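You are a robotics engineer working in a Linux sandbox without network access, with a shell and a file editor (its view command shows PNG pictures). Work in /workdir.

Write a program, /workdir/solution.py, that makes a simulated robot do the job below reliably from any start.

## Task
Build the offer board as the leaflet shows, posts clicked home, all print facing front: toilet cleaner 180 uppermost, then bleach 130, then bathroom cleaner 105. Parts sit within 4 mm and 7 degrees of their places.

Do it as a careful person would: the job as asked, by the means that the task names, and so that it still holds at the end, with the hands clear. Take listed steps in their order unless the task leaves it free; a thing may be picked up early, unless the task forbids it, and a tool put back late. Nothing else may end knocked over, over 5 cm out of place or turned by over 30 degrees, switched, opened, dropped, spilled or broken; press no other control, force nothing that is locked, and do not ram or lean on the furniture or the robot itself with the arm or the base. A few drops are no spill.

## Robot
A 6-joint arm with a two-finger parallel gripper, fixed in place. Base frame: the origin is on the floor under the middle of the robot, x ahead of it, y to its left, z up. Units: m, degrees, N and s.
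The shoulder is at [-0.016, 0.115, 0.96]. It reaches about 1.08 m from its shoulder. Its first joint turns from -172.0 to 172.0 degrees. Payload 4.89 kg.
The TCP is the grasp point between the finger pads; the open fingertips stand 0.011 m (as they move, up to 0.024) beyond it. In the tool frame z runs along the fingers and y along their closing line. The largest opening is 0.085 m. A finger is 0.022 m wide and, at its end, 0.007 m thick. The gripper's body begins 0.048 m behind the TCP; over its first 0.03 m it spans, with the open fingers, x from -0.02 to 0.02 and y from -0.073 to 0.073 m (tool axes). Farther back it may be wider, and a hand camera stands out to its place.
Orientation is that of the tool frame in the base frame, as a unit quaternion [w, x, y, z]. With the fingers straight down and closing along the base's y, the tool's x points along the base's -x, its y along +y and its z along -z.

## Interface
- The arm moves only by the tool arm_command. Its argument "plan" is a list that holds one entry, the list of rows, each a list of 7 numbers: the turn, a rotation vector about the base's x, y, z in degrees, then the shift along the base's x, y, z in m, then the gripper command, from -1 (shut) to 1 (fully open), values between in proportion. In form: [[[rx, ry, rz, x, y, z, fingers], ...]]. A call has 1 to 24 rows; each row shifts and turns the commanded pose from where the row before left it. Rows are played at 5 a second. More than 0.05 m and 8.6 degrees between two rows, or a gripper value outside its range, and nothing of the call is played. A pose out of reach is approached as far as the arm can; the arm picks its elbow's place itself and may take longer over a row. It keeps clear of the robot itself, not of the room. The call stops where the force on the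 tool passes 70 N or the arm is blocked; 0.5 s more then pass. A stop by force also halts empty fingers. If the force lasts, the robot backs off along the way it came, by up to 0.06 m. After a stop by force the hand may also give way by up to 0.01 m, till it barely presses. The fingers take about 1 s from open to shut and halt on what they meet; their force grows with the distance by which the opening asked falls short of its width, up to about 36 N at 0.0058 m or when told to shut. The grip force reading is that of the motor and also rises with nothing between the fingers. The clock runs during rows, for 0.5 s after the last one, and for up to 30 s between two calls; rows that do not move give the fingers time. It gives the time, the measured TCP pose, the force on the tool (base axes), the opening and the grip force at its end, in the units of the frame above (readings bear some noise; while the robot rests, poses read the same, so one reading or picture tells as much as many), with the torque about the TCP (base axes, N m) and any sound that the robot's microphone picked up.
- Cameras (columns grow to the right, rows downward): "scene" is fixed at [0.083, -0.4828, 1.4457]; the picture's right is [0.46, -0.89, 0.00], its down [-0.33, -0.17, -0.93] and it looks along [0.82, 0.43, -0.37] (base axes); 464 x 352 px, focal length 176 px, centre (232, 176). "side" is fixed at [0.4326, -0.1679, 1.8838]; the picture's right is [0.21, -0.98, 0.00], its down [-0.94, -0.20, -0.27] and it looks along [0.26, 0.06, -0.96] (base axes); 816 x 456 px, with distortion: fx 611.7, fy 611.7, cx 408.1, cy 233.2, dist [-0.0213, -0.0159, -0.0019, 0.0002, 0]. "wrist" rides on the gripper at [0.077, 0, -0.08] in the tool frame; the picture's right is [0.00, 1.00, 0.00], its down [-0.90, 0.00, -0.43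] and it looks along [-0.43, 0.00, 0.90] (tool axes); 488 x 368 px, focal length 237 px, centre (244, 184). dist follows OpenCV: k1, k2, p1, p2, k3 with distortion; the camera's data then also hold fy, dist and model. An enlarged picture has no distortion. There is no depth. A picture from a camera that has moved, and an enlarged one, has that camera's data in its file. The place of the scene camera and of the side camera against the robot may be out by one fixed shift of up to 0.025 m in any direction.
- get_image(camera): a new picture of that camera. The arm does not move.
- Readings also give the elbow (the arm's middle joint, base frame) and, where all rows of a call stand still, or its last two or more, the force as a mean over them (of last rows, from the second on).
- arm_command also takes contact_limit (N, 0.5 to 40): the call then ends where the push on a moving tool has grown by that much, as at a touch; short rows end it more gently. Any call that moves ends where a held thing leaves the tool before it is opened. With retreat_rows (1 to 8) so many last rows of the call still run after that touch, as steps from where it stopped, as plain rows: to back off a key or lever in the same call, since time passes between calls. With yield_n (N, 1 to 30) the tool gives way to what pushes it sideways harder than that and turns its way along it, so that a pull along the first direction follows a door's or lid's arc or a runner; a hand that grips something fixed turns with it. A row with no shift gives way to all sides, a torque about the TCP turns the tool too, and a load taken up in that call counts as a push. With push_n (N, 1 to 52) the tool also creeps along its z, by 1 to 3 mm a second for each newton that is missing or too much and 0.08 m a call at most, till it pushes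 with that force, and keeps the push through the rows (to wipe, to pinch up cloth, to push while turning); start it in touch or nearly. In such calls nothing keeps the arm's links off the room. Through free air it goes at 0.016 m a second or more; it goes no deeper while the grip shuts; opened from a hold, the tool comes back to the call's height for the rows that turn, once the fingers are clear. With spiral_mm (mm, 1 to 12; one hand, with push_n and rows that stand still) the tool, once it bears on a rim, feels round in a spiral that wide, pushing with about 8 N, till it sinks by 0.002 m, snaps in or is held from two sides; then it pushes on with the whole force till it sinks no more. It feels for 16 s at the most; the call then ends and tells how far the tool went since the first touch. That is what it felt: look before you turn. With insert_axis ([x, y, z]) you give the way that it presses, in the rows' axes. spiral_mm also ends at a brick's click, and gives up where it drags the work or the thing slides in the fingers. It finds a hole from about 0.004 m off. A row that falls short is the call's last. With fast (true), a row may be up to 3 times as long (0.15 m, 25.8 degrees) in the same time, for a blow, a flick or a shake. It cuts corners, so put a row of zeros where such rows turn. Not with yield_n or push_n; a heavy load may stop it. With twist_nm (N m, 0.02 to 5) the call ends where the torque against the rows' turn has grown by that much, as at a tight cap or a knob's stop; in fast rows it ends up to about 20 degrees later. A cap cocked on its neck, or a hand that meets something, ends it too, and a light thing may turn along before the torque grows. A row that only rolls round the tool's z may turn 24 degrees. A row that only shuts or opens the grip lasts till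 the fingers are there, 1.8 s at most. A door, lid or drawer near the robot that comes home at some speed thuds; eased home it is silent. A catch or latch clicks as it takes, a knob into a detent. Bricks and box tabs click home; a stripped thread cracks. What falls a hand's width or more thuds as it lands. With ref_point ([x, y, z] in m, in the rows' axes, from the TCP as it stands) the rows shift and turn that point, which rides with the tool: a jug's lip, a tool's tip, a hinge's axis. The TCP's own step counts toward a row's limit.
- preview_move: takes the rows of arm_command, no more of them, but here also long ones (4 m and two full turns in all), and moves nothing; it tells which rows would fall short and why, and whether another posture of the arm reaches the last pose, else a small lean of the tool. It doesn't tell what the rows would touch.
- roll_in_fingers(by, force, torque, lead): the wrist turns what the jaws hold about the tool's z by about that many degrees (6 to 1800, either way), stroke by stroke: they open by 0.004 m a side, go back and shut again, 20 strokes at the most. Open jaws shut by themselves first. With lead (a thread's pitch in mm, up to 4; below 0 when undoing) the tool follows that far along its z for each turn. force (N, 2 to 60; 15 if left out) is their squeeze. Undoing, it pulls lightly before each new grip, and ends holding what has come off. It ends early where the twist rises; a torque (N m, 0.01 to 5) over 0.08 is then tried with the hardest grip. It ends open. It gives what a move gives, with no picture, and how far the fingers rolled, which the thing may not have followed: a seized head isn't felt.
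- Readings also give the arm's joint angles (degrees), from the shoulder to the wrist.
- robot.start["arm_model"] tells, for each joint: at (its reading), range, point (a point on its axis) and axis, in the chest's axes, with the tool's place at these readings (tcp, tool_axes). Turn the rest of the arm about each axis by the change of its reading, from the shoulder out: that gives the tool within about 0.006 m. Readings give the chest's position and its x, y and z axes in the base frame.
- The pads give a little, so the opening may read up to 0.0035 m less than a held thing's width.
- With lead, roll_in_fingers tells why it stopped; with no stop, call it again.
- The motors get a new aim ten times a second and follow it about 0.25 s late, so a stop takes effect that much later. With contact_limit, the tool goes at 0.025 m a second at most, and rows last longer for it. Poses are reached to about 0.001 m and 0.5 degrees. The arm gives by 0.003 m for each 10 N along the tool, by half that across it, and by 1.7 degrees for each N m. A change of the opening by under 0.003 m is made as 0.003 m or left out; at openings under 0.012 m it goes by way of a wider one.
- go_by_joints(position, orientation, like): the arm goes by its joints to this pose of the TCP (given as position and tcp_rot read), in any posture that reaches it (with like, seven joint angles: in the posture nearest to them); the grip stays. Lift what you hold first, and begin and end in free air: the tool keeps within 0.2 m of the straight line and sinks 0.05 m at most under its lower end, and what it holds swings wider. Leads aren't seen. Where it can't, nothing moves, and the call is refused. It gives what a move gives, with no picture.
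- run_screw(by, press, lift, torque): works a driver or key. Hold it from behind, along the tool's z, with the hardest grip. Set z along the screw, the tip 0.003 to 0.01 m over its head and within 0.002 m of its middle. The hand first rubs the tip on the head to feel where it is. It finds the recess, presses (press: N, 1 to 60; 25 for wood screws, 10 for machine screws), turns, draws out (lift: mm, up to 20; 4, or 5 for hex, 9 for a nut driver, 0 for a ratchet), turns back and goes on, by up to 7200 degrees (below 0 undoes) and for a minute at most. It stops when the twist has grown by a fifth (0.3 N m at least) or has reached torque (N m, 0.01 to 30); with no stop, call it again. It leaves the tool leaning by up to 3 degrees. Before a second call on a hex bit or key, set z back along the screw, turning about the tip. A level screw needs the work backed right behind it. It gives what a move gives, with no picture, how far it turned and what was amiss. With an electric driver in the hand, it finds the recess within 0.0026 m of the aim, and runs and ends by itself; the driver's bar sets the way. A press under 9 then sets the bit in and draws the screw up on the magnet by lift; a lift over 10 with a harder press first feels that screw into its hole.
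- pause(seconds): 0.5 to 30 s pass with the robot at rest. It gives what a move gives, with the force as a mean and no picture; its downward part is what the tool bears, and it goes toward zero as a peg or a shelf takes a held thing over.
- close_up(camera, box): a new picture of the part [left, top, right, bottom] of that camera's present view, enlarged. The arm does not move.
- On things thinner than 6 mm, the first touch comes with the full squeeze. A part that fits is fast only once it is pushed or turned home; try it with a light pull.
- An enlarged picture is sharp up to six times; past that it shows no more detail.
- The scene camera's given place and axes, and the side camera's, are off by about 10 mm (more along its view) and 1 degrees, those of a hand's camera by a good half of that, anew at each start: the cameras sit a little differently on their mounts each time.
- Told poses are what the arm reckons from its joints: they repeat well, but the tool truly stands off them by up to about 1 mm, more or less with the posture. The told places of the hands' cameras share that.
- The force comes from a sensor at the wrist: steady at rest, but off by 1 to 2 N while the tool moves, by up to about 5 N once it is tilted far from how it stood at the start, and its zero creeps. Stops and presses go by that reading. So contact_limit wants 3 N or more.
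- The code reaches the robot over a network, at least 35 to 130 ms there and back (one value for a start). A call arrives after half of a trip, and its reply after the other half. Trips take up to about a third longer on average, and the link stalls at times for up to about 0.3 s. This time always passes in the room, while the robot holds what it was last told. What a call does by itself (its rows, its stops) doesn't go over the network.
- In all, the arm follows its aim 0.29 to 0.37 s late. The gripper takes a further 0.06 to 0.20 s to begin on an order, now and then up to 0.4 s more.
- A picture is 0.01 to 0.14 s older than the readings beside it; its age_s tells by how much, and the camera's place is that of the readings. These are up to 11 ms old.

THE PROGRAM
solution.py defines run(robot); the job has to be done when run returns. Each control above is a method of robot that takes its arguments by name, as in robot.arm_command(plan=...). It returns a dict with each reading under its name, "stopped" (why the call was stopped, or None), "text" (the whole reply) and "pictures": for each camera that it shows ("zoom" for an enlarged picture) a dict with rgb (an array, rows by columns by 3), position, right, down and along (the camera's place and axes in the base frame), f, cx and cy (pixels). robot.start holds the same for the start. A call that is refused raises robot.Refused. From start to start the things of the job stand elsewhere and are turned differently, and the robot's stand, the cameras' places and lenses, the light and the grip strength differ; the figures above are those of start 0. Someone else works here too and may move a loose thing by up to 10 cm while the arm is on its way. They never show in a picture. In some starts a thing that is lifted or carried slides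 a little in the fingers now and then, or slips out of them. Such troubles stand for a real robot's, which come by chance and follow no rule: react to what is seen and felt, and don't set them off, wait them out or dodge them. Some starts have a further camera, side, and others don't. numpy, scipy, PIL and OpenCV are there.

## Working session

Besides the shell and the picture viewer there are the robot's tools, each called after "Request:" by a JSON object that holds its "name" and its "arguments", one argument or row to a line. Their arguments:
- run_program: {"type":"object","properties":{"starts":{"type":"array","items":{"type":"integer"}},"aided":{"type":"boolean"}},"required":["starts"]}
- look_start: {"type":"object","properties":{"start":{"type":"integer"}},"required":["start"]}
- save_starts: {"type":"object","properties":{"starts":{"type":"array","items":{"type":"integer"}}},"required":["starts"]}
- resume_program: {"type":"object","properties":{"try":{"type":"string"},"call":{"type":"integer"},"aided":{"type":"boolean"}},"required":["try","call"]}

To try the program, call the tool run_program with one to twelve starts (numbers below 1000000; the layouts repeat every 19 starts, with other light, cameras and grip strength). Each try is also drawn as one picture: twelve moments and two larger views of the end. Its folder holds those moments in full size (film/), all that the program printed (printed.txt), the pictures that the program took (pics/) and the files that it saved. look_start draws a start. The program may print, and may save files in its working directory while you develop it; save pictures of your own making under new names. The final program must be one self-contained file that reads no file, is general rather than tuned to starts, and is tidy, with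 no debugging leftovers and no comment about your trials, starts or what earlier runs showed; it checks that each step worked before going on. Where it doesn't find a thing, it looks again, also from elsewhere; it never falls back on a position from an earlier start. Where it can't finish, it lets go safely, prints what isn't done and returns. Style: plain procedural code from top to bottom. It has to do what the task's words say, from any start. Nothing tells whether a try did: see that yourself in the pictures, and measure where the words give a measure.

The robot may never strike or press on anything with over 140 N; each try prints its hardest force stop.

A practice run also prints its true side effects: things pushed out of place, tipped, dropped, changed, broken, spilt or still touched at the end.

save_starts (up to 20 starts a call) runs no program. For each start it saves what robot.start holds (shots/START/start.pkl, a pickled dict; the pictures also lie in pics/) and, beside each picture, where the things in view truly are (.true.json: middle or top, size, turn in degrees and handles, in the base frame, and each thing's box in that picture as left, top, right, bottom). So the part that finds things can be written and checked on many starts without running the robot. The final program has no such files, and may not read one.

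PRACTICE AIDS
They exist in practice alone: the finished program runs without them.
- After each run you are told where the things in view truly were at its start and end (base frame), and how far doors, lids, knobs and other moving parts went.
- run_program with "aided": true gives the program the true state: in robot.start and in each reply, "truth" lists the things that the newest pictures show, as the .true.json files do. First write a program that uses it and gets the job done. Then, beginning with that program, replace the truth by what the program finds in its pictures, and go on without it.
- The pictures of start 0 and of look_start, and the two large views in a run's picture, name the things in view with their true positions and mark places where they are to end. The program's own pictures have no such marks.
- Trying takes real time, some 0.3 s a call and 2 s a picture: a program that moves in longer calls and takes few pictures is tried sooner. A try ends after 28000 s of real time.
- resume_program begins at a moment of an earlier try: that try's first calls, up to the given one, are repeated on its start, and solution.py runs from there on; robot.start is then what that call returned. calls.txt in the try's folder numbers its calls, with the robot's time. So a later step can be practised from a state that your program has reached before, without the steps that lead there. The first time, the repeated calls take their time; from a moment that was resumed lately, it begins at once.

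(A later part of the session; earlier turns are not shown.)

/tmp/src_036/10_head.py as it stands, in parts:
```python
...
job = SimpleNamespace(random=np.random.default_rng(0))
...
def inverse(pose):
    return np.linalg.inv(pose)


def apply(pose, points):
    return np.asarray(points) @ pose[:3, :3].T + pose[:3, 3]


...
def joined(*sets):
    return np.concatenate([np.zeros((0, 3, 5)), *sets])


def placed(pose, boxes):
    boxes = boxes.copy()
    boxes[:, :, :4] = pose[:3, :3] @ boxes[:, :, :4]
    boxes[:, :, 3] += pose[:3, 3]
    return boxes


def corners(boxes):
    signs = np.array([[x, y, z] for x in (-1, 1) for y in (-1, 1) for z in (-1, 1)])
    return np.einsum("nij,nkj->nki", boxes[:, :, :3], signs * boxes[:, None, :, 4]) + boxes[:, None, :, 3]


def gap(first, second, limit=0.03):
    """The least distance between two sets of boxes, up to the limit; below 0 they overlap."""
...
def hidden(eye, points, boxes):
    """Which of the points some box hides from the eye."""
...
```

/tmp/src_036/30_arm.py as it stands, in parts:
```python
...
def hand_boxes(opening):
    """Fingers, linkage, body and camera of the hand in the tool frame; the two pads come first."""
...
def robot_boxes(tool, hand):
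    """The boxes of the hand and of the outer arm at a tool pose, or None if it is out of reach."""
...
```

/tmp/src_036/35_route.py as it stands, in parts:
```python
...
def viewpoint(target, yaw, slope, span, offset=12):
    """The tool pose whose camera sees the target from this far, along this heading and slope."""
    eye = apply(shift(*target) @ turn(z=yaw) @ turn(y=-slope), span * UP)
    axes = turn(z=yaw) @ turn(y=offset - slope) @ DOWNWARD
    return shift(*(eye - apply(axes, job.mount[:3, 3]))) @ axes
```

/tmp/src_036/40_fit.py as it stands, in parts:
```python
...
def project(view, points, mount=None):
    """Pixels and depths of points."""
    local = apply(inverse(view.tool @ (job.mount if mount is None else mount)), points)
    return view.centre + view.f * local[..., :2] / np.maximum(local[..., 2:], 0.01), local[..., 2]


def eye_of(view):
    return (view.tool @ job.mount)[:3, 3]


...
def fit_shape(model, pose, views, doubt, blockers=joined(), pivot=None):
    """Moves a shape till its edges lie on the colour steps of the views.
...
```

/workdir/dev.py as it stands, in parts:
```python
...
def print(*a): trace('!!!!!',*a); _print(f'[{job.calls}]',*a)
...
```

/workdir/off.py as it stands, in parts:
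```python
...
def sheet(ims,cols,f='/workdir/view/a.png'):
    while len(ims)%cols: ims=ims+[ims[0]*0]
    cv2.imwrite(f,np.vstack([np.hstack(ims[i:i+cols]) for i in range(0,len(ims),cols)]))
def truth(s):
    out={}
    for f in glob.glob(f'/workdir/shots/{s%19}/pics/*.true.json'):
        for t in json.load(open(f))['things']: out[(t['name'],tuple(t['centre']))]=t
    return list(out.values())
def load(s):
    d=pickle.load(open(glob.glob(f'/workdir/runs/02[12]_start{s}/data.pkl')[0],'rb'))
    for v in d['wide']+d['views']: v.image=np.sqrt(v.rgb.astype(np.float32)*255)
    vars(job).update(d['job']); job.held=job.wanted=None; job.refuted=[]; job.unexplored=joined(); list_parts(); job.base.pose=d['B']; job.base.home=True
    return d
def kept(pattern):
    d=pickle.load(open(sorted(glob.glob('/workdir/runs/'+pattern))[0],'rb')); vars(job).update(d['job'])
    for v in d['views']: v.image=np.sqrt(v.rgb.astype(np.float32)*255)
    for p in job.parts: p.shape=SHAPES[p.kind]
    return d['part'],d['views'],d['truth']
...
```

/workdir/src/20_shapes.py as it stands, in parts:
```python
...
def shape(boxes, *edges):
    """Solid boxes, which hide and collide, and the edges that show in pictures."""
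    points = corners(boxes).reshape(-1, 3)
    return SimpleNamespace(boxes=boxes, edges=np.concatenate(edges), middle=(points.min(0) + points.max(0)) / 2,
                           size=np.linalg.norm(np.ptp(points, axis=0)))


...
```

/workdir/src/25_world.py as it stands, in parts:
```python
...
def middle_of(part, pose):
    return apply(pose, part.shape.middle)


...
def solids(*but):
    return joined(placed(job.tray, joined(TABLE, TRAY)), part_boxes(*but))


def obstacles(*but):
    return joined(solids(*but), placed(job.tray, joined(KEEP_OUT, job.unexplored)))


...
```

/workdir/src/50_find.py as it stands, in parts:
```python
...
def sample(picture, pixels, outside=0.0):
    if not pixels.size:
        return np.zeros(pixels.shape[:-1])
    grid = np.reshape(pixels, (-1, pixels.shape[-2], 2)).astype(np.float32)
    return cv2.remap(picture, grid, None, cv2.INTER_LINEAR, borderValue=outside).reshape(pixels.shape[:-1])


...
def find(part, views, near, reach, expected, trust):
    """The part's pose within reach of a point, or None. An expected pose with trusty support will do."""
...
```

View /workdir/start0/pics/000_side.png

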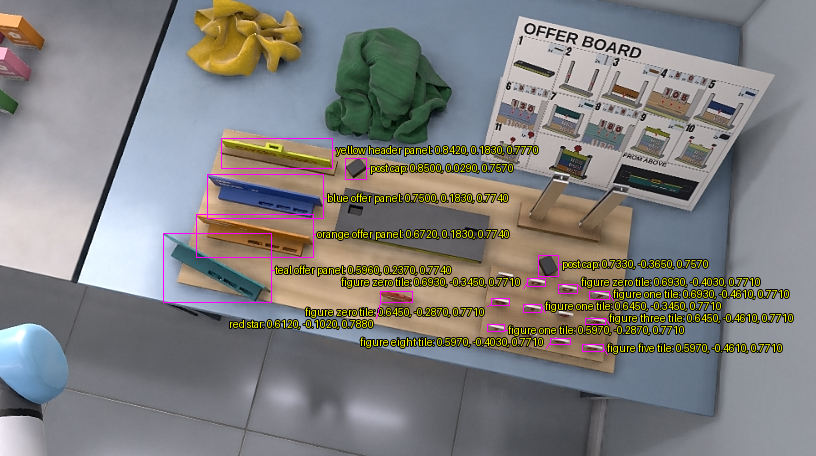

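```bash
cd /workdir && ls runs | tail -30 && ls runs/037_start101 | grep -v '^k\|^ck' && cat /tmp/f1.py && python /tmp/f1.py 037 | cut -c1-220 && nproc
```

```text
035_start73
035_start74
035_start75
035_start79
035_start83
035_start84
035_start85
035_start87
036_start88
036_start89
036_start90
036_start91
036_start92
036_start93
036_start94
036_start95
036_start96
036_start97
036_start98
036_start99
037_start100
037_start101
037_start102
037_start103
037_start104
037_start105
037_start106
037_start107
037_start108
037_start109
calls.txt
film
film.png
log.txt
pics
printed.txt
solution.py
import re,glob,sys
for f in sorted(glob.glob(f'/workdir/runs/{sys.argv[1]}_*/log.txt')):
    L=open(f).read().split('\n'); seen=set(); last={}
    print(f.split('/')[-2])
    for l in L:
        m=re.match(r'\[(\d+)\] inspected (.*?) (\[.*|LOST)',l)
        if m: last[m[2]]=(m[1],m[3])
        m=re.match(r'\[(\d+)\] !!!!! (.*?): (.*)',l)
        if m and 'forced' not in m[3] and 'slipped' not in m[3] and 'Not done' not in m[2] and (m[2],m[3]) not in seen:
            seen.add((m[2],m[3])); print('  ',m[1],m[2][:22],'|',m[3][:22],'|',*last.get(m[2],''))
037_start100
   378 bathroom cleaner panel | it does not go in | 147 [-103.8  286.3  -20. ][-0.1 90.   0.1] sure err[ 1.  0. -1.] tilt 90/90
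   411 bathroom cleaner panel | the hand met something | 391 [-224.8 -202.8  -29.9][-0.4 61.3  1. ] sure err[ 0. -1. -0.] tilt 61/62
   995 bleach panel | it does not go in | 744 [-102.5   59.   -20. ][ 1.1 90.  -1.1] sure err[ 1. -1. -1.] tilt 90/90
   1187 figure 8 for the toile | there is no way to tak | 1187 [-66.1 -86.4 -20. ][-68.   70.1  68. ] sure err[ 0. -1. -1.] tilt 90/90
   1268 figure 0 for the toile | there is no way to tak |
   1688 star | it does not show in th | 1664 [-75.3   2.8 -20.7][-16.2 -79.4 -13.1] sure err[ 1. -1. -1.] tilt 81/82
   1719 star | it is no longer where  | 1716 [ -0.2   0.4 192.4][ -10.3    0.  -179.7] sure err[-0. -1. -1.] tilt 7/6
037_start101
   542 figure 0 for the toile | there is no way to tak | 542 [ 171.5 -404.1  -17.7][-87.3   0.5 -13.5] sure err[ 197. -315.  -90.] tilt 87/9
   596 figure 0 for the toile | the hand met something | 581 LOST
   603 figure 0 for the toile | the arm was stopped on | 581 LOST
037_start102
   135 bathroom cleaner panel | there is no way to tak | 135 [-91.  261.3 -20. ][ 0.1 90.  -0.1] sure err[ 1. -1. -0.] tilt 90/90
037_start103
   566 figure 1 for the toile | there is no way to tak | 566 [-172.6 -234.8    0.5][ 88.1  15.3 -20.5] sure err[ 1. -1. -1.] tilt 89/90
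   826 figure 8 for the toile | it does not go in | 698 [-144.4  140.3  -20. ][-101.   -41.6 -101. ] sure err[ 0. -1. -1.] tilt 90/90
   1200 figure 0 for the toile | it does not go in | 1067 [-95.4  -6.7 -20. ][ 54.2 -77.7  54.2] sure err[-0. -1. -1.] tilt 90/90
   1245 figure 0 for the toile | there is no way to tak | 1245 [ -65.9 -243.4   23.1][178.9  -0.3  -6.5] sure err[-0. -1. -2.] tilt 176/175
037_start104
   113 right post | there is no way to tak |
037_start105
   171 bathroom cleaner panel | there is no way to tak | 171 [-72.4  16.6  11.2][   0.1 -129.4   -0.1] sure err[ 0. -1.  2.] tilt 129/124
037_start106
   383 figure 3 for the bleac | there is no way to tak | 383 [-125.8  133.1   -9. ][90.  -2.6 -2.6] sure err[ 1. -0.  0.] tilt 90/90
   605 figure 8 for the toile | there is no way to tak | 605 [-135.6 -105.8   -9. ][-90.   -2.3   2.3] sure err[ 1. -0.  0.] tilt 90/90
   834 figure 0 for the toile | it does not go in | 709 [ -90.  -305.6   -9.5][ 57.4 -74.3  57.7] sure err[-0. -0.  1.] tilt 89/90
   928 figure 0 for the toile | there is no way to tak | 928 [-167.9 -301.9   22.9][ -0.5 175.7   0. ] sure err[-0. -0. -1.] tilt 176/175
037_start107
   628 figure 1 for the toile | it does not go in | 503 [-106.9 -347.9   -8.9][125.1  -5.  124.7] sure err[-0.  1.  0.] tilt 90/90
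   642 figure 1 for the toile | there is no way to tak | 642 [-161.1 -357.5   27. ][   0.8 -180.     0. ] sure err[-1. -0. -2.] tilt 180/180
037_start108
   101 left post | it is nowhere to be se | 69 LOST
   123 left post | there is no free way f | 117 [ 23.4 194.3 -27.1][-71.6  66.8  65.9] sure
037_start109
   171 bathroom cleaner panel | there is no way to tak | 171 [-77.7 191.3 -21. ][ 3.9 56.1 -7.2] sure err[ 1. -1. -1.] tilt 56/56
2
```

```bash
cd /workdir && cat > /tmp/s1.py <<'E'
import re,glob
for f in sorted(glob.glob('/workdir/runs/03[0-7]_*/log.txt')):
    L=open(f).read().split('\n')
    for i,l in enumerate(L):
        m=re.match(r'\[(\d+)\] !!!!! (.*?): (it slipped.*)',l)
        if m:
            nxt=[x for x in L[i:] if 'inspected '+m[2] in x][:1]
            print(f.split('/')[-2],m[1],m[2][:18],'|',nxt[0].split(m[2])[1][:80] if nxt else '')
E
python /tmp/s1.py; ls -d runs/03[0-7]_* | wc -l
```

```text
035_start70 159 figure 0 for the b |  [-148.5 -113.8  -20. ][126.1  -2.5 126.1] sure err[-0. -0. -0.] tilt 90/90
035_start70 179 figure 0 for the b | 
035_start70 326 figure 5 for the b |  [-113.  -168.2  -11. ][ 13.7  89.2 -13.7] sure err[-0.  0. -1.] tilt 90/90
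035_start72 248 figure 1 for the b | 
035_start73 394 header | 
035_start74 375 figure 8 for the t |  [-149.  -295.1  -11. ][-71.   68.2  71. ] sure err[ 1.  0. -1.] tilt 90/90
035_start74 419 figure 8 for the t | 
035_start74 471 header | 
035_start75 237 figure 1 for the b |  [-105.9  -82.9  -20. ][  2.9 -90.    2.9] sure err[-0.  0.  0.] tilt 90/90
036_start90 308 toilet cleaner pan |  [-149.3   -3.1   30. ][ -0.8 126.5   0.5] sure err[15.  1. 20.] tilt 126/55
036_start91 258 figure 0 for the b | 
036_start92 146 figure 1 for the b |  [-165.9 -227.6    0. ][-90.    1.3  -1.3] sure err[-0.  0. -2.] tilt 90/90
036_start93 446 figure 3 for the b |  [ -96.1 -226.7   -9.2][ -3.1 -88.8  -1.5] sure err[-0. -1.  0.] tilt 89/90
036_start93 659 cap of the left po |  [-101.3  107.3  -22. ][  0.   -0.  179.8] sure err[ 1. -0. -1.] tilt 0/0
036_start96 283 figure 3 for the b | 
036_start98 372 figure 0 for the t |  [ -26.  -190.9  -20. ][-0.4 90.   0.4] sure err[ 0. -1. -1.] tilt 90/90
036_start99 171 bathroom cleaner p |  [-76.8 284.3 -22. ][-0.  -0.   0.1] sure err[ 0. -0. -1.] tilt 0/0
037_start101 746 cap of the right p |  [-104.1 -112.2  -10. ][-126.5   -1.7 -126.5] sure err[-1. -0. -1.] tilt 90/90
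037_start101 849 star |  [  0.   -1.  192.6][-0.1 -6.3 -0. ] sure err[ 0. -0. -1.] tilt 6/6
037_start107 323 figure 1 for the b |  [-117.4 -184.7  -19.5][  0.2   0.5 179.7] sure err[ 0. -0. -0.] tilt 0/0
037_start107 488 figure 1 for the t |  [-106.9 -347.9   -8.9][125.1  -5.  124.7] sure err[-0.  1.  0.] tilt 90/90
39
```

```bash
cd /workdir && cat > /tmp/s2.py <<'E'
import re,glob
for f in sorted(glob.glob('/workdir/runs/037_*/log.txt')):
    L=open(f).read().split('\n'); cur=None
    for i,l in enumerate(L):
        m=re.match(r'\[(\d+)\] !!!!! (.*?): (forced.*)',l)
        if m:
            nxt=[x for x in L[i:] if 'inspected '+m[2] in x][:1]
            print(f.split('/')[-2][-3:],m[1],m[2][:16],'|',L[i-1].split('at')[1][:36],'|',nxt[0].split(m[2])[1][:48] if nxt else '', nxt[0].split('tilt')[-1] if nxt else '')
E
python /tmp/s2.py | sort -k3,3 -k4,4 | sed 's/  */ /g'
```

```text
100 132 bathroom cleaner | 5 of 24 [-115.7 264.3 90.8] | [-103.8 286.3 -20. ][-0.1 90. 0.1] sure err 90/90
102 120 bathroom cleaner | 6 of 23 [-99.4 220.1 106.4] | [-91. 261.3 -20. ][ 0.1 90. -0.1] sure err[ 1 90/90
105 156 bathroom cleaner | 17 of 28 [-158.4 8. 251.5] | [-72.4 16.6 11.2][ 0.1 -129.4 -0.1] sure 129/124
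107 144 bathroom cleaner | 20 of 26 [-85.7 -4.1 261.6] | [-71.9 -4.3 -22. ][ 0. -0. -2.1] sure err[ 0 0/0
109 156 bathroom cleaner | 10 of 24 [-98.8 138.9 176.6] | [-77.7 191.3 -21. ][ 3.9 56.1 -7.2] sure err[ 1 56/56
100 729 bleach panel | 15 of 26 [-111.1 37.1 231.8] | [-102.5 59. -20. ][ 1.1 90. -1.1] sure err 90/90
101 233 bleach panel | 8 of 29 [-162.4 284. 98.6] | [-109. 285.6 -20. ][-1.4 90. 1.4] sure err 90/90
106 234 bleach panel | 16 of 28 [-149.7 31.3 231.9] | [-132.1 48.2 -20. ][-5.4 89.9 5.4] sure err 90/90
107 254 bleach panel | 16 of 28 [-102.2 56.6 226.4] | [-76.2 85. -22. ][-0. -0. -0.] sure err[-0. 0/0
100 1560 cap of the left | 13 of 22 [-108.1 100.9 234.1] | [-105.4 88.5 -22. ][-0. -0. 2.] sure err[ 0 0/0
100 1606 cap of the right | 0 of 43 [-184.4 92.8 60.8] | [-184. 92.6 -22. ][ 0. -0. 149.3] sure 0/0
101 725 cap of the right | 17 of 27 [-107.3 -99.8 229.3] | [-101. -88.5 -22. ][ -0. 0. -10.5] sure 0/0
106 1074 cap of the left | 1 of 18 [-92. 62.6 51.6] | [-66. 63. -22.][ 0. 0. -179.1] sure err 0/0
107 1080 cap of the right | 7 of 62 [102.6 41.4 240.5] | [104.9 41.1 -22. ][-0. 0. 75.2] sure err[-0 0/0
107 905 cap of the left | 13 of 30 [ 98.3 -23.4 223.5] | [ 78.1 -85.4 -6. ][158.6 -85.1 -0. ] sure err 180/180
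100 539 figure 0 for the | 7 of 18 [-109.8 -72.6 115.8] | LOST [567] inspected figure 0 for the bathroom cleaner LOST
101 503 figure 0 for the | 18 of 24 [-21. -71.3 255.3] | [ 173.9 -388.3 -28.1][ 34.7 113.9 -118.7] su 90/9
103 1052 figure 0 for the | 16 of 28 [-103.8 -97.6 216.6] | [-95.4 -6.7 -20. ][ 54.2 -77.7 54.2] sure err 90/90
103 435 figure 0 for the | 15 of 29 [-104.2 -101. 255.6] | [-106.6 -16.3 -9. ][90. -1.1 -1.1] sure err 90/90
106 472 figure 0 for the | 7 of 29 [ -69.1 -241.8 255.3] | [-105.2 -215. -11. ][-83.7 58.6 83.7] sure 90/90
106 694 figure 0 for the | 10 of 27 [-107.7 -289.9 215.7] | [ -90. -305.6 -9.5][ 57.4 -74.3 57.7] sure 89/90
100 451 figure 1 for the | 8 of 20 [-119.9 -59. 115.4] | [-110.6 47.4 -20. ][ 74.5 65.8 -74.5] sure 90/90
101 302 figure 1 for the | 14 of 26 [-144. -26.2 155. ] | [-133. -73.3 -20. ][ 1.6 90. -1.6] sure err 90/90
103 138 figure 1 for the | 4 of 20 [-159.2 -174.8 115.9] | [-172.4 -234.8 1.2][ 89. 11.3 -18.6] sure 89/90
103 337 figure 1 for the | 10 of 30 [-132.7 -307.1 159.8] | [-145.8 -193.8 -11. ][ 3.3 90. -3.3] sure err 90/90
106 303 figure 1 for the | 8 of 22 [-101.4 -159. 154.6] | [-113.2 -73.7 -9. ][90. 2.4 2.4] sure err 90/90
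107 299 figure 1 for the | 17 of 22 [-33.2 -2.2 155.3] | [-87.3 158.7 -9. ][-90. 0.8 -0.8] sure err 90/90
106 368 figure 3 for the | 21 of 28 [-85. -38.7 159.7] | [-125.8 133.1 -9. ][90. -2.6 -2.6] sure err 90/90
100 650 figure 5 for the | 9 of 31 [-157. -350.7 254.9] | [-190.2 -529.8 -29. ][-65.4 71.7 65.4] sure 90/90
103 203 figure 5 for the | 2 of 31 [-165.8 -359.5 133. ] | [-159.2 -423.6 -29. ][ 75.1 -65.4 75.1] sure 90/90
100 1172 figure 8 for the | 20 of 27 [-65.8 -36.8 217.2] | [-66.1 -86.4 -20. ][-68. 70.1 68. ] sure err 90/90
103 662 figure 8 for the | 4 of 27 [-164.7 -301.1 170.1] | [-228.4 -296. -27.2][ 98.6 -28.7 128.9] sure 76/104
106 590 figure 8 for the | 8 of 25 [-158.6 -294.1 215.3] | [-135.6 -105.8 -9. ][-90. -2.3 2.3] sure 90/90
107 750 figure 8 for the | 16 of 27 [-111.1 -61.3 215.9] | [-115.5 -128.7 -10.1][67.7 0.5 1.3] sure err 68/68
100 1508 header | 16 of 30 [-89. 141.6 199.2] | [-92.8 191.4 -22. ][ 0. -0. -0.2] sure err[ 1 0/0
101 651 header | 12 of 30 [-128.3 220.7 104.3] | [-137.7 254.8 -20. ][-0.1 82.7 0. ] sure err 83/82
103 1319 header | 10 of 31 [-138.5 264.7 72.3] | [-149.1 278.6 -20.8][ -0.2 -80.6 -0.5] sure 81/82
106 1026 header | 8 of 30 [-150.8 285.1 61.6] | [-126.6 286.4 -22.2][ -0.5 -78.9 -0.9] sure 79/82
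107 833 header | 4 of 30 [-43.8 287.3 67.1] | [ 27.5 285.8 -21.2][ -0.3 -80.7 -0.5] sure err 81/82
100 54 left post | 0 of 19 [ 59.8 -225.3 162.5] | 
104 70 left post | 5 of 19 [ 70.1 -151.5 169.5] | [ 44.4 -144.5 -13.1][-10.9 84.3 10.4] sure [85] inspected left post [ 44.4 -144.5 -13.1][-10.9 84.3 10.4] sure
108 54 left post | 16 of 18 [ 0.3 111.2 137.7] | LOST [69] inspected left post LOST
105 82 right post | 5 of 13 [ 34.5 -191.8 146.1] | [ -54.1 -269.4 -1. ][-66.5 -73.4 73.4] sure [110] inspected right post [ -54.1 -269.4 -1. ][-66.5 -73.4 73.4] sure
106 82 right post | 1 of 13 [ 60.2 -308.5 144.2] | 
109 82 right post | 4 of 13 [ 50.8 -235.6 149. ] | [ 12. -277. 27.8][-115.1 23.7 116. ] su [110] inspected right post [ 12. -277. 27.8][-115.1 23.7 116. ] sure
100 1649 star | 4 of 16 [-118.1 -5.6 164.5] | [-75.3 2.8 -20.7][-16.2 -79.4 -13.1] sure err 81/82
101 813 star | 9 of 16 [-98. -0.4 271.4] | [-174.4 13.8 -20. ][-65.4 -71.7 -65.4] sure 90/90
106 1134 star | 13 of 16 [ -0.3 0.6 269.8] | [-101.9 -2.7 -20. ][ 53. 78.2 -53. ] sure 90/90
101 419 toilet cleaner p | 20 of 46 [-135.5 172.8 152.5] | [-138.1 165. -22. ][ -0. -0. -88.6] sure 0/0
103 519 toilet cleaner p | 18 of 22 [-23.5 -1.4 257.5] | [-107.2 -1.7 -22. ][-0. -0. 1.9] sure err 0/0
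107 424 toilet cleaner p | 2 of 50 [-167. 334.9 134.1] | [-207.3 336.7 -21.4][-132.3 13. 104.3] su 103/102
```

```bash
cd /workdir && grep -n "tray\|base " runs/037_start101/log.txt | head -3 | cut -c1-200; awk -F'[][]' '$2>=503 && $2<=606' runs/037_start101/log.txt | cut -c1-230 | head -60; sed -n '582,604p' runs/037_start101/calls.txt | cut -c1-200; ls runs/037_start101/k05* runs/037_start101/k06*
```

```text
1:[2] tray [721.2   5.4 765.6][0.3 0.1 0.2] 0.541
2:[33] base [711.7  -2.4 770.1][ 0.  0. -0.] [-3.4 -1.  -8.4][ 0.3 -0.4  0. ] 0.717 12
[503] DROPPED at 18 of 24 [-21.  -71.3 255.3]
[503] !!!!! figure 0 for the toilet cleaner: forced drop
[504] ===== figure 0 for the toilet cleaner LOST
[504] seen figure 0 for the toilet cleaner LOST
[517] find figure 0 for the toilet cleaner [0.34/0.00/0, 0.27/0.00/0, 0.28/0.00/0, 0.34/0.00/0, 0.32/0.00/0, 0.30/0.00/0, 0.29/0.00/0, 0.39/0.00/0, 0.30/0.00/0, 0.27/0.43/1, 0.34/0.63/3, 0.32/0.57/3, 0.33/0.61/3, 0.33/0.57/3, 0.32
[517] seen figure 0 for the toilet cleaner [ 177.9 -424.1  -33.2][-58.5 -44.7 -34.2] err[ 195. -336. -100.] tilt 72/9
[517] find star [0.58/0.93/38]
[517] seen star [-150.6    0.2  -19.6][0.2 0.3 0.1] sure err[-0. -0. -1.] tilt 0/0
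[517] find spare figure 2 [0.68/0.89/20]
[517] seen spare figure 2 [-164.9 -243.2  -19.6][-0.4 -0.2  0.7] sure
[517] find spare figure 4 [0.73/0.86/15]
[517] seen spare figure 4 [-116.9 -301.4  -19.6][-0.6 -0.4  0. ] sure
[517] find spare figure 7 [0.55/0.83/15]
[517] seen spare figure 7 [ -68.6 -185.1  -19.4][-0.1 -1.   0.7] sure
[517] find header [0.46/0.89/26]
[517] seen header [ 79.2 285.  -21.1][-0.4  1.  -0.3] sure err[-0. -0. -2.] tilt 1/0
[517] find cap of the left post [0.73/0.80/37]
[517] seen cap of the left post [-111.3 -126.1  -22. ][   0.     0.  -122.8] err[-0. -0. -1.] tilt 0/0
[517] find cap of the right post [0.74/0.81/31]
[517] seen cap of the right post [-161.4  104.9  -22. ][-0.   0.  90.5] err[-0. -0. -1.] tilt 0/0
[524] find figure 0 for the toilet cleaner [0.14/0.10/-1, 0.24/0.48/2, 0.27/0.22/2, 0.28/0.21/2, 0.29/0.22/2, 0.26/0.32/2, 0.26/0.33/2, 0.35/0.36/4, 0.27/0.31/2]
[524] inspected figure 0 for the toilet cleaner [ 173.9 -388.3  -28.1][  34.7  113.9 -118.7] sure err[ 194. -339. -101.] tilt 90/9
[530] find figure 0 for the toilet cleaner [0.29/0.43/4, 0.29/0.50/6, 0.30/0.50/7, 0.28/0.51/6, 0.28/0.50/6, 0.28/0.51/6, 0.27/0.68/8, 0.29/0.50/7, 0.19/0.50/-1]
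[530] inspected figure 0 for the toilet cleaner LOST
[530] find figure 0 for the toilet cleaner [0.34/0.63/3, 0.36/0.50/3, 0.33/0.61/3, 0.30/0.50/2, 0.33/0.37/1, 0.51/-0.37/0, 0.38/0.36/2, 0.37/0.38/1]
[536] find figure 0 for the toilet cleaner [0.32/-0.24/0, 0.41/0.40/5, 0.38/0.42/5, 0.37/0.42/4, 0.36/0.42/4, 0.33/0.32/3, 0.34/0.30/2, 0.34/0.28/2, 0.28/0.37/2]
[536] inspected figure 0 for the toilet cleaner [ 170.8 -409.8  -18. ][  9.  122.9 122.9] sure err[ 197. -320.  -91.] tilt 90/9
[542] find figure 0 for the toilet cleaner [0.32/0.39/7, 0.33/0.40/6, 0.32/0.39/6, 0.32/0.44/5, 0.36/0.37/7, 0.28/0.42/4, 0.28/0.28/3, 0.26/0.29/2, 0.28/0.52/5]
[542] inspected figure 0 for the toilet cleaner [ 171.5 -404.1  -17.7][-87.3   0.5 -13.5] sure err[ 197. -315.  -90.] tilt 87/9
[542] !!!!! figure 0 for the toilet cleaner: there is no way to take hold of it
[543] ===== figure 0 for the toilet cleaner [ 171.5 -404.1  -17.7][-87.3   0.5 -13.5] err[ 197. -315.  -90.] tilt 87/9
[551] find figure 0 for the toilet cleaner [0.33/0.39/5, 0.24/0.49/2, 0.25/0.52/2, 0.37/0.53/10, 0.38/0.53/10, 0.28/0.32/2, 0.27/-0.06/0, 0.23/0.66/2, 0.25/0.56/2]
[551] inspected figure 0 for the toilet cleaner [ 174.9 -434.2  -29. ][-75.2 -65.2 -75.2] sure err[ 201. -345. -102.] tilt 90/9
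[551] !!!!! figure 0 for the toilet cleaner: there is no way to take hold of it
[552] ===== figure 0 for the toilet cleaner [ 174.9 -434.2  -29. ][-75.2 -65.2 -75.2] err[ 201. -345. -102.] tilt 90/9
[559] find figure 0 for the toilet cleaner [0.35/0.48/8, 0.28/0.17/1, 0.26/0.22/1, 0.25/0.22/1, 0.36/0.51/9, 0.28/0.35/2, 0.24/0.27/1, 0.28/0.41/2, 0.34/0.41/3]
[559] inspected figure 0 for the toilet cleaner [ 172.1 -456.9  -29. ][-75.2 -65.3 -75.2] sure err[ 198. -367. -102.] tilt 90/9
[559] !!!!! figure 0 for the toilet cleaner: there is no way to take hold of it
[560] ===== figure 0 for the toilet cleaner [ 172.1 -456.9  -29. ][-75.2 -65.3 -75.2] err[ 198. -367. -102.] tilt 90/9
[567] find figure 0 for the toilet cleaner [0.35/0.47/8, 0.31/0.38/4, 0.24/0.19/1, 0.35/0.47/6, 0.34/0.52/8, 0.26/0.37/2, 0.27/0.40/2, 0.32/0.54/6, 0.34/0.61/10]
[567] inspected figure 0 for the toilet cleaner [ 171.8 -455.8  -29. ][-75.5 -65.1 -75.5] sure err[ 198. -366. -102.] tilt 90/9
[567] !!!!! figure 0 for the toilet cleaner: there is no way to take hold of it
[568] ===== figure 0 for the toilet cleaner [ 171.8 -455.8  -29. ][-75.5 -65.1 -75.5] err[ 198. -366. -102.] tilt 90/9
[575] find figure 0 for the toilet cleaner [0.35/0.47/8, 0.31/0.35/4, 0.26/0.17/1, 0.27/0.21/1, 0.36/0.50/9, 0.27/0.37/2, 0.26/0.37/2, 0.34/0.59/7, 0.38/0.55/9]
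[575] inspected figure 0 for the toilet cleaner [ 171.  -422.8  -19. ][  15.9 -111.8  108.4] sure err[ 191. -373.  -92.] tilt 90/9
[581] find figure 0 for the toilet cleaner [0.34/0.57/12, 0.31/0.42/7, 0.29/0.47/6, 0.35/0.41/10, 0.33/0.44/11, 0.32/0.61/13, 0.27/0.48/4, 0.28/0.65/9, 0.28/0.49/4]
[581] inspected figure 0 for the toilet cleaner LOST
[589] find figure 0 for the toilet cleaner [0.00/0.00/-0, 0.00/0.00/-0, 0.00/0.00/-0, 0.00/0.00/-0, 0.00/0.00/-0, 0.00/0.00/-0, 0.00/0.00/-0, 0.00/0.00/-0, 0.00/0.00/-0, 0.00/0.00/-0, 0.40/0.49/3, 0.42/0.57/4, 0.35/0.55/4, 0.31/0.
[589] seen figure 0 for the toilet cleaner [ 175.7 -432.9  -29. ][ 64.  -72.5  64. ] err[ 196. -383. -102.] tilt 90/9
[596] !!!!! figure 0 for the toilet cleaner: the hand met something
[597] ===== figure 0 for the toilet cleaner [ 175.7 -432.9  -29. ][ 64.  -72.5  64. ] err[ 196. -383. -102.] tilt 90/9
[603] STOPPED stopped in row 5: the arm was blocked (forearm on something outside); the commanded pose is now the measured one
[603] !!!!! figure 0 for the toilet cleaner: the arm was stopped on its way
[604] ===== figure 0 for the toilet cleaner [ 175.7 -432.9  -29. ][ 64.  -72.5  64. ] err[ 196. -383. -102.] tilt 90/9
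582 1512.6 s arm_command
583 1517.2 s arm_command
584 1517.3 s close_up
585 1522.0 s arm_command
586 1522.1 s close_up
587 1527.8 s arm_command
588 1529.0 s arm_command
589 1529.1 s close_up
590 1535.2 s arm_command
591 1535.3 s close_up
592 1540.0 s arm_command
593 1540.1 s close_up
594 1545.8 s arm_command
595 1547.6 s arm_command
596 1549.5 s arm_command
597 1550.7 s arm_command
598 1554.5 s arm_command
599 1554.6 s close_up
600 1559.3 s arm_command
601 1559.4 s close_up
602 1565.0 s arm_command
603 1568.1 s arm_command
604 1569.3 s arm_command
runs/037_start101/k0504_search.pkl
runs/037_start101/k0517_search.pkl
runs/037_start101/k0524_inspect.pkl
runs/037_start101/k0530_inspect.pkl
runs/037_start101/k0536_inspect.pkl
runs/037_start101/k0542_inspect.pkl
runs/037_start101/k0551_inspect.pkl
runs/037_start101/k0559_inspect.pkl
runs/037_start101/k0567_inspect.pkl
runs/037_start101/k0575_inspect.pkl
runs/037_start101/k0581_inspect.pkl
runs/037_start101/k0589_search.pkl
runs/037_start101/k0645_before.pkl
runs/037_start101/k0649_hand.pkl
runs/037_start101/k0659_search.pkl
runs/037_start101/k0666_inspect.pkl
runs/037_start101/k0668_before.pkl
runs/037_start101/k0672_hand.pkl
runs/037_start101/k0675_hand.pkl
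runs/037_start101/k0682_left.pkl
runs/037_start101/k0684_print.pkl
runs/037_start101/k0691_inspect.pkl
runs/037_start101/k0693_before.pkl
runs/037_start101/k0699_hand.pkl
```

```bash
cd /workdir && cat > /tmp/w1.py <<'E'
exec(open('/workdir/off.py').read())
for k in ('0524','0536','0551','0575','0581'):
    part,views,tr=kept(f'037_start101/k{k}_inspect.pkl')
    for v in views:
        b=robot_boxes(v.tool,hand_boxes(0.085))
        if b is None: print('none'); continue
        c=apply(inverse(job.tray),corners(b))
        print(k,(apply(inverse(job.tray),v.tool[:3,3])*1000).round(),'ymin hand/fore/w1/w2',[round(x*1000) for x in (c[:-3,:,1].min(),c[-3,:,1].min(),c[-2,:,1].min(),c[-1,:,1].min())])
part,views,tr=kept('037_start101/k0589_search.pkl')
spot=apply(job.tray,(0.176,-0.413,-0.029))
for yaw, slope in ((0, 33), (70, 30), (-70, 30), (35, 33), (-35, 33), (110, 25), (-110, 25), (0, 5)):
  for far,tilt,offset in product((0.22,.32),(slope,.6*slope),(min(slope,20),8,-6)):
    t=viewpoint(spot,yaw,tilt,far,offset); b=robot_boxes(t,hand_boxes(0.085))
    if b is not None and gap(b,obstacles())>0.025:
        c=apply(inverse(job.tray),corners(b)); print(yaw,far,tilt,offset,[round(x*1000) for x in (c[:-3,:,1].min(),c[-3,:,1].min(),c[-2,:,1].min(),c[-1,:,1].min())], c[-3][c[-3,:,1].argmin()].round(2)); break
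E
python /tmp/w1.py; cat runs/037_start101/pics/*.json 2>/dev/null | head -c 0; python - <<'E'
import json,glob,numpy as np
d=json.load(open('/workdir/start0/pics/000_side.json')); print(d)
E
```

```text
0524 [ 152. -403.   91.] ymin hand/fore/w1/w2 [-477, -483, -524, -463]
0524 [ 154. -344.  179.] ymin hand/fore/w1/w2 [-397, -401, -442, -371]
0524 [ 169. -404.  141.] ymin hand/fore/w1/w2 [-519, -549, -592, -570]
0536 [ 176. -344.  193.] ymin hand/fore/w1/w2 [-404, -421, -459, -386]
0536 [ 118. -384.  114.] ymin hand/fore/w1/w2 [-460, -464, -503, -442]
0551 [ 154. -378.  102.] ymin hand/fore/w1/w2 [-453, -455, -495, -430]
0551 [ 166. -320.  189.] ymin hand/fore/w1/w2 [-373, -380, -421, -345]
0551 [ 154. -390.  102.] ymin hand/fore/w1/w2 [-471, -489, -530, -477]
0575 [ 154. -433.   90.] ymin hand/fore/w1/w2 [-507, -506, -549, -492]
0575 [ 156. -374.  177.] ymin hand/fore/w1/w2 [-427, -425, -468, -402]
0575 [ 171. -434.  140.] ymin hand/fore/w1/w2 [-548, -572, -616, -598]
0581 [ 154. -433.   90.] ymin hand/fore/w1/w2 [-507, -506, -549, -492]
0581 [ 156. -374.  177.] ymin hand/fore/w1/w2 [-427, -425, -468, -402]
0581 [ 171. -434.  140.] ymin hand/fore/w1/w2 [-548, -572, -616, -598]
0581 [ 165. -411.  213.] ymin hand/fore/w1/w2 [-452, -432, -475, -413]
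0581 [ 106. -437.  114.] ymin hand/fore/w1/w2 [-513, -506, -548, -496]
0 0.22 33 20 [-484, -487, -529, -468] [-0.07 -0.49  0.35]
-70 0.32 30 20 [-404, -406, -448, -378] [-0.03 -0.41  0.44]
35 0.22 33 -6 [-526, -555, -597, -576] [-0.13 -0.55  0.35]
-35 0.32 33 20 [-433, -423, -464, -401] [-0.1  -0.42  0.43]
{'position': [0.4326, -0.1679, 1.8838], 'right': [0.2107, -0.9776, 0.0], 'down': [-0.9423, -0.2031, -0.266], 'along': [0.26, 0.056, -0.964], 'f': 611.7, 'cx': 408.1, 'cy': 233.2, 'fy': 611.7, 'dist': [-0.0213, -0.0159, -0.0019, 0.0002, 0], 'model': 'radial', 'age_s': 0.056}
```

```bash
cd /workdir && ls shots/6/pics shots/0/pics; cat > /tmp/w2.py <<'E'
import cv2,glob,json,numpy as np
ims=[]
for s in (6,0,3,9):
    f=glob.glob(f'/workdir/shots/{s}/pics/*scene.png')[0]
    ims.append(cv2.resize(cv2.imread(f),None,fx=1.5,fy=1.5))
h=min(i.shape[0] for i in ims); w=min(i.shape[1] for i in ims)
ims=[i[:h,:w] for i in ims]
cv2.imwrite('/workdir/view/a.png',np.vstack([np.hstack(ims[:2]),np.hstack(ims[2:])]))
E
python /tmp/w2.py; ls shots/*/pics/*side.png | wc -l; ls shots/*/pics/*side.png
```

```text
shots/0/pics:
000_scene.json
000_scene.png
000_scene.true.json
000_side.json
000_side.png
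000_side.true.json
000_wrist.json
000_wrist.png
000_wrist.true.json

shots/6/pics:
000_scene.json
000_scene.png
000_scene.true.json
000_side.json
000_side.png
000_side.true.json
000_wrist.json
000_wrist.png
000_wrist.true.json
19
shots/0/pics/000_side.png
shots/1/pics/000_side.png
shots/10/pics/000_side.png
shots/11/pics/000_side.png
shots/12/pics/000_side.png
shots/13/pics/000_side.png
shots/14/pics/000_side.png
shots/15/pics/000_side.png
shots/16/pics/000_side.png
shots/17/pics/000_side.png
shots/18/pics/000_side.png
shots/2/pics/000_side.png
shots/3/pics/000_side.png
shots/4/pics/000_side.png
shots/5/pics/000_side.png
shots/6/pics/000_side.png
shots/7/pics/000_side.png
shots/8/pics/000_side.png
shots/9/pics/000_side.png
```

View /workdir/runs/037_start101/film.png

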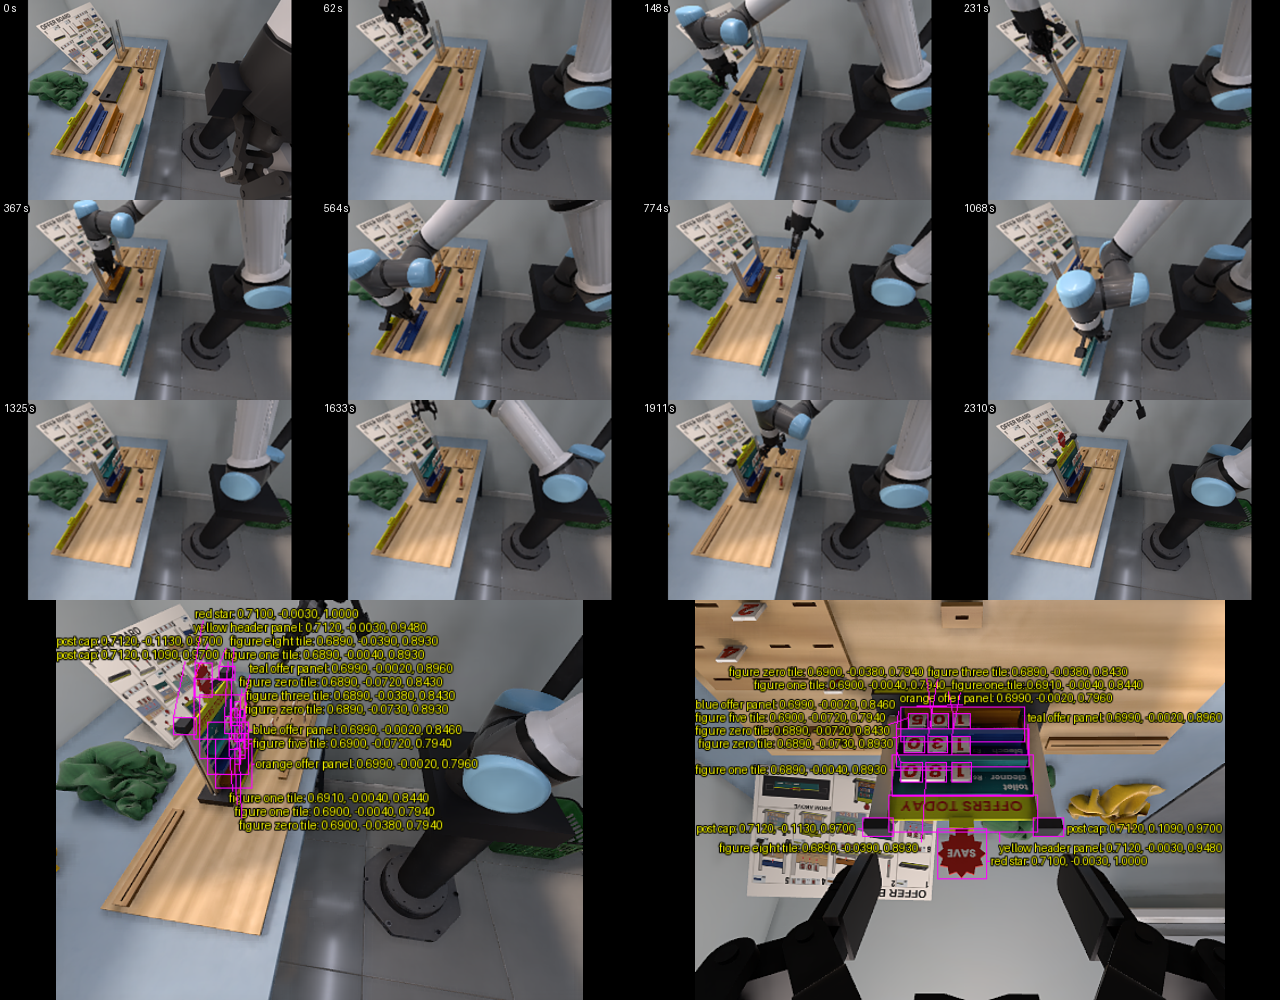

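```bash
cd /workdir && cat > /tmp/w3.py <<'E'
exec(open('/workdir/off.py').read())
ims=[]
for s in (0,3,6,9,12,15):
    d=json.load(open(f'/workdir/shots/{s}/pics/000_side.json')); im=cv2.imread(f'/workdir/shots/{s}/pics/000_side.png')
    st=[t for t in truth(s) if 'star' in t['name']][0]['centre']
    x,y=np.meshgrid(np.arange(0.55,-0.35,-0.002),np.arange(-0.25,-0.95,-0.002),indexing='ij')
    P=np.stack([x+st[0]+0.15,y+st[1],0*x+0.739],-1)-d['position']
    L=P@np.array([d['right'],d['down'],d['along']]).T
    u=L[...,:2]/L[...,2:]; r2=(u**2).sum(-1,keepdims=True); k=d.get('dist',[0,0])
    u=u*(1+k[0]*r2+k[1]*r2**2)*d['f']+[d['cx'],d['cy']]
    o=cv2.remap(im,u.astype(np.float32),None,cv2.INTER_LINEAR)
    for yy in (-0.41,-0.55,-0.62,-0.7):
        c=int((-0.25-yy)/0.002); o[::4,c]=(0,0,255)
    cv2.putText(o,f'{s} {st[0]+.15:.2f} {st[1]:.2f}',(5,440),0,0.5,(0,255,255))
    ims.append(o)
sheet(ims,3)
E
python /tmp/w3.py
```

```text
(no output)
```

View /workdir/view/a.png

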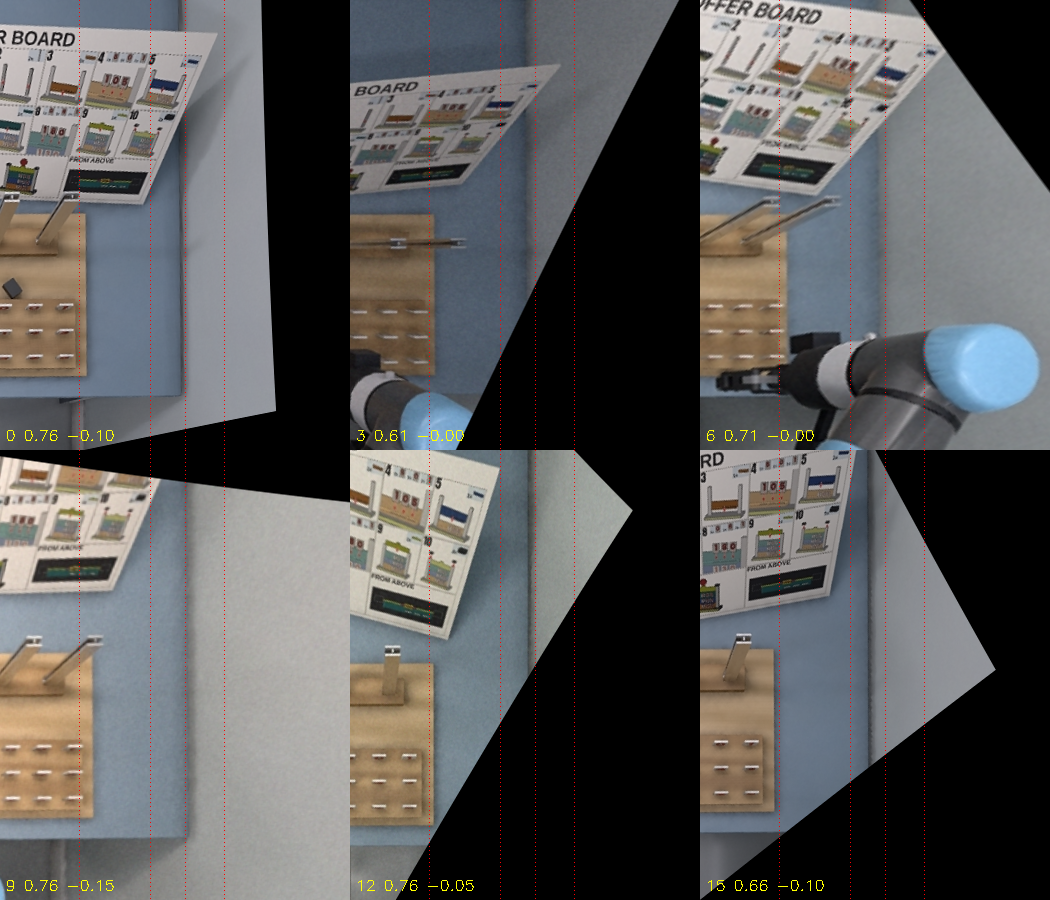

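```bash
cd /workdir && cat > /tmp/b1.py <<'E'
exec(open('/workdir/off.py').read())
def bevel_score(part, pose, views, c=0.0007):
    total=0
    for view in views:
        fitted = fit_shape(part.shape, pose, [view], (0.4, 0.4, 0.2, 0.3, 0.3, 0.5), solids(part)).pose
        face = 0.002*np.sign(apply(inverse(fitted), eye_of(view))[0])
        for side,(z,up) in product((1,-1),((0,1),(0.04,-1))):
            pts=apply(fitted,[(face,side*(0.013-c-d),z+up*(c+d)) for d in (-0.0003,0.0003)])
            if hidden(eye_of(view),pts,joined(solids(part),placed(view.tool,hand_boxes(view.opening)[:-2]))).any(): continue
            px=project(view,pts)[0]
            a,b=sample(np.ascontiguousarray(view.image[...,0]),px),0
            col=np.array([sample(np.ascontiguousarray(view.image[...,k]),px) for k in range(3)])
            total+=up*np.linalg.norm(col[:,0]-col[:,1])
    return total
import os
rows=[]
for f in sorted(glob.glob('/workdir/runs/03[5-7]_*/k*_inspect.pkl')):
    d=pickle.load(open(f,'rb'))
    p=d['part']
    if p.kind!='tile' or abs(p.pose[2,0])<0.8 or not d['views']: continue
    part,views,tr=kept(f[len('/workdir/runs/'):])
    if apply(inverse(job.tray),part.pose[:3,3])[0]>0.13: continue
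    pose=find(part,views,middle_of(part,part.pose),0.03,[part.pose],0.3)
    if pose is None: continue
    up=pose[2,0]<0
    print(f[14:],'up  ' if up else 'DOWN',len(views),[round(bevel_score(part,pose,[v],c)) for c in (0.0007,) for v in views],[round(bevel_score(part,pose,views,c)) for c in (0.0005,0.0006,0.0008,0.001)])
E
python /tmp/b1.py; python - <<'E'
import pickle
d=pickle.load(open('/workdir/runs/037_start103/k0218_inspect.pkl','rb'))
print([t for t in d['truth'] if 'five' in t['name']])
E
```

```text
035_start70/k0174_inspect.pkl DOWN 3 [-170, -141, -108] [-127, -349, -417, -362]
035_start70/k0341_inspect.pkl up   3 [241, 139, 268] [375, 600, 573, 333]
035_start70/k0349_inspect.pkl up   3 [223, 112, 255] [439, 583, 525, 321]
035_start70/k0357_inspect.pkl up   3 [227, 102, 261] [409, 559, 540, 328]
035_start70/k0365_inspect.pkl up   3 [221, 119, 243] [408, 562, 502, 301]
035_start70/k0373_inspect.pkl up   3 [242, 112, 247] [359, 543, 550, 346]
035_start70/k0381_inspect.pkl up   3 [220, 98, 235] [362, 541, 503, 349]
035_start70/k0389_inspect.pkl up   3 [222, 105, 277] [406, 573, 528, 339]
035_start70/k0604_inspect.pkl DOWN 3 [152, 136, 95] [28, 275, 393, 374]
035_start70/k0699_inspect.pkl DOWN 3 [138, 134, 114] [54, 306, 382, 321]
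035_start70/k0707_inspect.pkl DOWN 3 [-11, 117, 120] [182, 257, 138, 27]
035_start70/k0715_inspect.pkl DOWN 3 [12, 133, 153] [195, 278, 168, 14]
035_start70/k0723_inspect.pkl DOWN 3 [-13, 105, 107] [119, 185, 135, 37]
035_start70/k0731_inspect.pkl DOWN 3 [-42, 106, 113] [164, 213, 107, 20]
035_start70/k0739_inspect.pkl DOWN 3 [-52, 114, 111] [180, 239, 77, 22]
035_start70/k0747_inspect.pkl DOWN 3 [109, 108, 97] [101, 263, 319, 286]
035_start70/k0755_inspect.pkl DOWN 3 [148, 112, 64] [92, 240, 361, 324]
035_start70/k0763_inspect.pkl DOWN 3 [158, 101, 95] [145, 354, 339, 298]
035_start70/k0771_inspect.pkl DOWN 3 [155, 116, 130] [127, 316, 400, 322]
035_start70/k0779_inspect.pkl DOWN 3 [132, 98, 107] [120, 292, 334, 311]
035_start74/k0390_inspect.pkl up   3 [79, 121, 137] [250, 297, 327, 213]
035_start75/k0252_inspect.pkl DOWN 3 [113, 112, 79] [25, 209, 317, 248]
036_start93/k0462_inspect.pkl DOWN 3 [36, 73, 36] [-135, 15, 249, 291]
036_start98/k0387_inspect.pkl up   3 [145, 131, 58] [89, 281, 335, 228]
037_start100/k0466_inspect.pkl up   3 [97, 111, 142] [152, 285, 359, 270]
037_start100/k0490_inspect.pkl up   3 [98, 161, 54] [119, 244, 309, 261]
037_start100/k0665_inspect.pkl up   3 [34, 143, 101] [138, 243, 298, 255]
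037_start100/k1187_inspect.pkl up   3 [106, 73, 184] [-2, 239, 500, 357]
037_start100/k1195_inspect.pkl up   3 [88, 86, 201] [13, 252, 495, 329]
037_start100/k1203_inspect.pkl up   3 [82, 93, 179] [12, 232, 404, 374]
037_start100/k1211_inspect.pkl up   3 [87, 63, 182] [-87, 155, 388, 345]
037_start100/k1219_inspect.pkl up   3 [90, 91, 200] [-9, 244, 427, 312]
037_start100/k1227_inspect.pkl up   3 [88, 90, 204] [-10, 235, 415, 373]
037_start100/k1235_inspect.pkl up   3 [78, 97, 182] [-12, 226, 411, 371]
037_start100/k1243_inspect.pkl up   3 [97, 106, 184] [27, 275, 449, 390]
037_start100/k1251_inspect.pkl up   3 [88, 78, 183] [-24, 215, 412, 339]
037_start100/k1259_inspect.pkl up   3 [101, 67, 200] [28, 234, 500, 349]
037_start100/k1267_inspect.pkl up   3 [77, 81, 212] [39, 257, 386, 321]
037_start101/k0317_inspect.pkl up   3 [178, 95, 98] [215, 347, 339, 226]
037_start101/k0339_inspect.pkl up   3 [103, 102, 96] [6, 183, 325, 243]
037_start103/k0218_inspect.pkl DOWN 3 [90, 178, 180] [222, 377, 445, 286]
037_start103/k0240_inspect.pkl DOWN 3 [180, 123, 75] [338, 403, 358, 215]
037_start103/k0352_inspect.pkl up   3 [174, 131, 87] [292, 395, 345, 205]
037_start103/k0677_inspect.pkl DOWN 3 [-274, -189, -176] [-315, -528, -632, -404]
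037_start103/k0698_inspect.pkl DOWN 3 [-170, -169, -108] [-103, -333, -422, -272]
037_start103/k0846_inspect.pkl DOWN 3 [162, 167, 101] [139, 362, 396, 260]
037_start103/k0870_inspect.pkl DOWN 3 [114, 154, 101] [207, 315, 350, 244]
037_start103/k1067_inspect.pkl DOWN 3 [-94, -168, -118] [-239, -347, -343, -243]
037_start103/k1220_inspect.pkl DOWN 3 [-157, -160, -109] [-91, -320, -405, -253]
037_start106/k0487_inspect.pkl up   3 [95, 160, 113] [283, 386, 340, 199]
037_start106/k0709_inspect.pkl DOWN 3 [55, 166, 150] [79, 275, 382, 236]
037_start106/k0854_inspect.pkl DOWN 3 [-99, -145, -131] [-209, -318, -375, -254]
037_start107/k0503_inspect.pkl DOWN 3 [-128, -120, -90] [12, -177, -442, -461]
[{'name': 'figure five tile', 'centre': [0.456, -0.545, 0.742], 'size': [0.026, 0.005, 0.04], 'yaw': 9.0, 'tilt': 90, 'foot_top_z': [0.74, 0.745]}]
```

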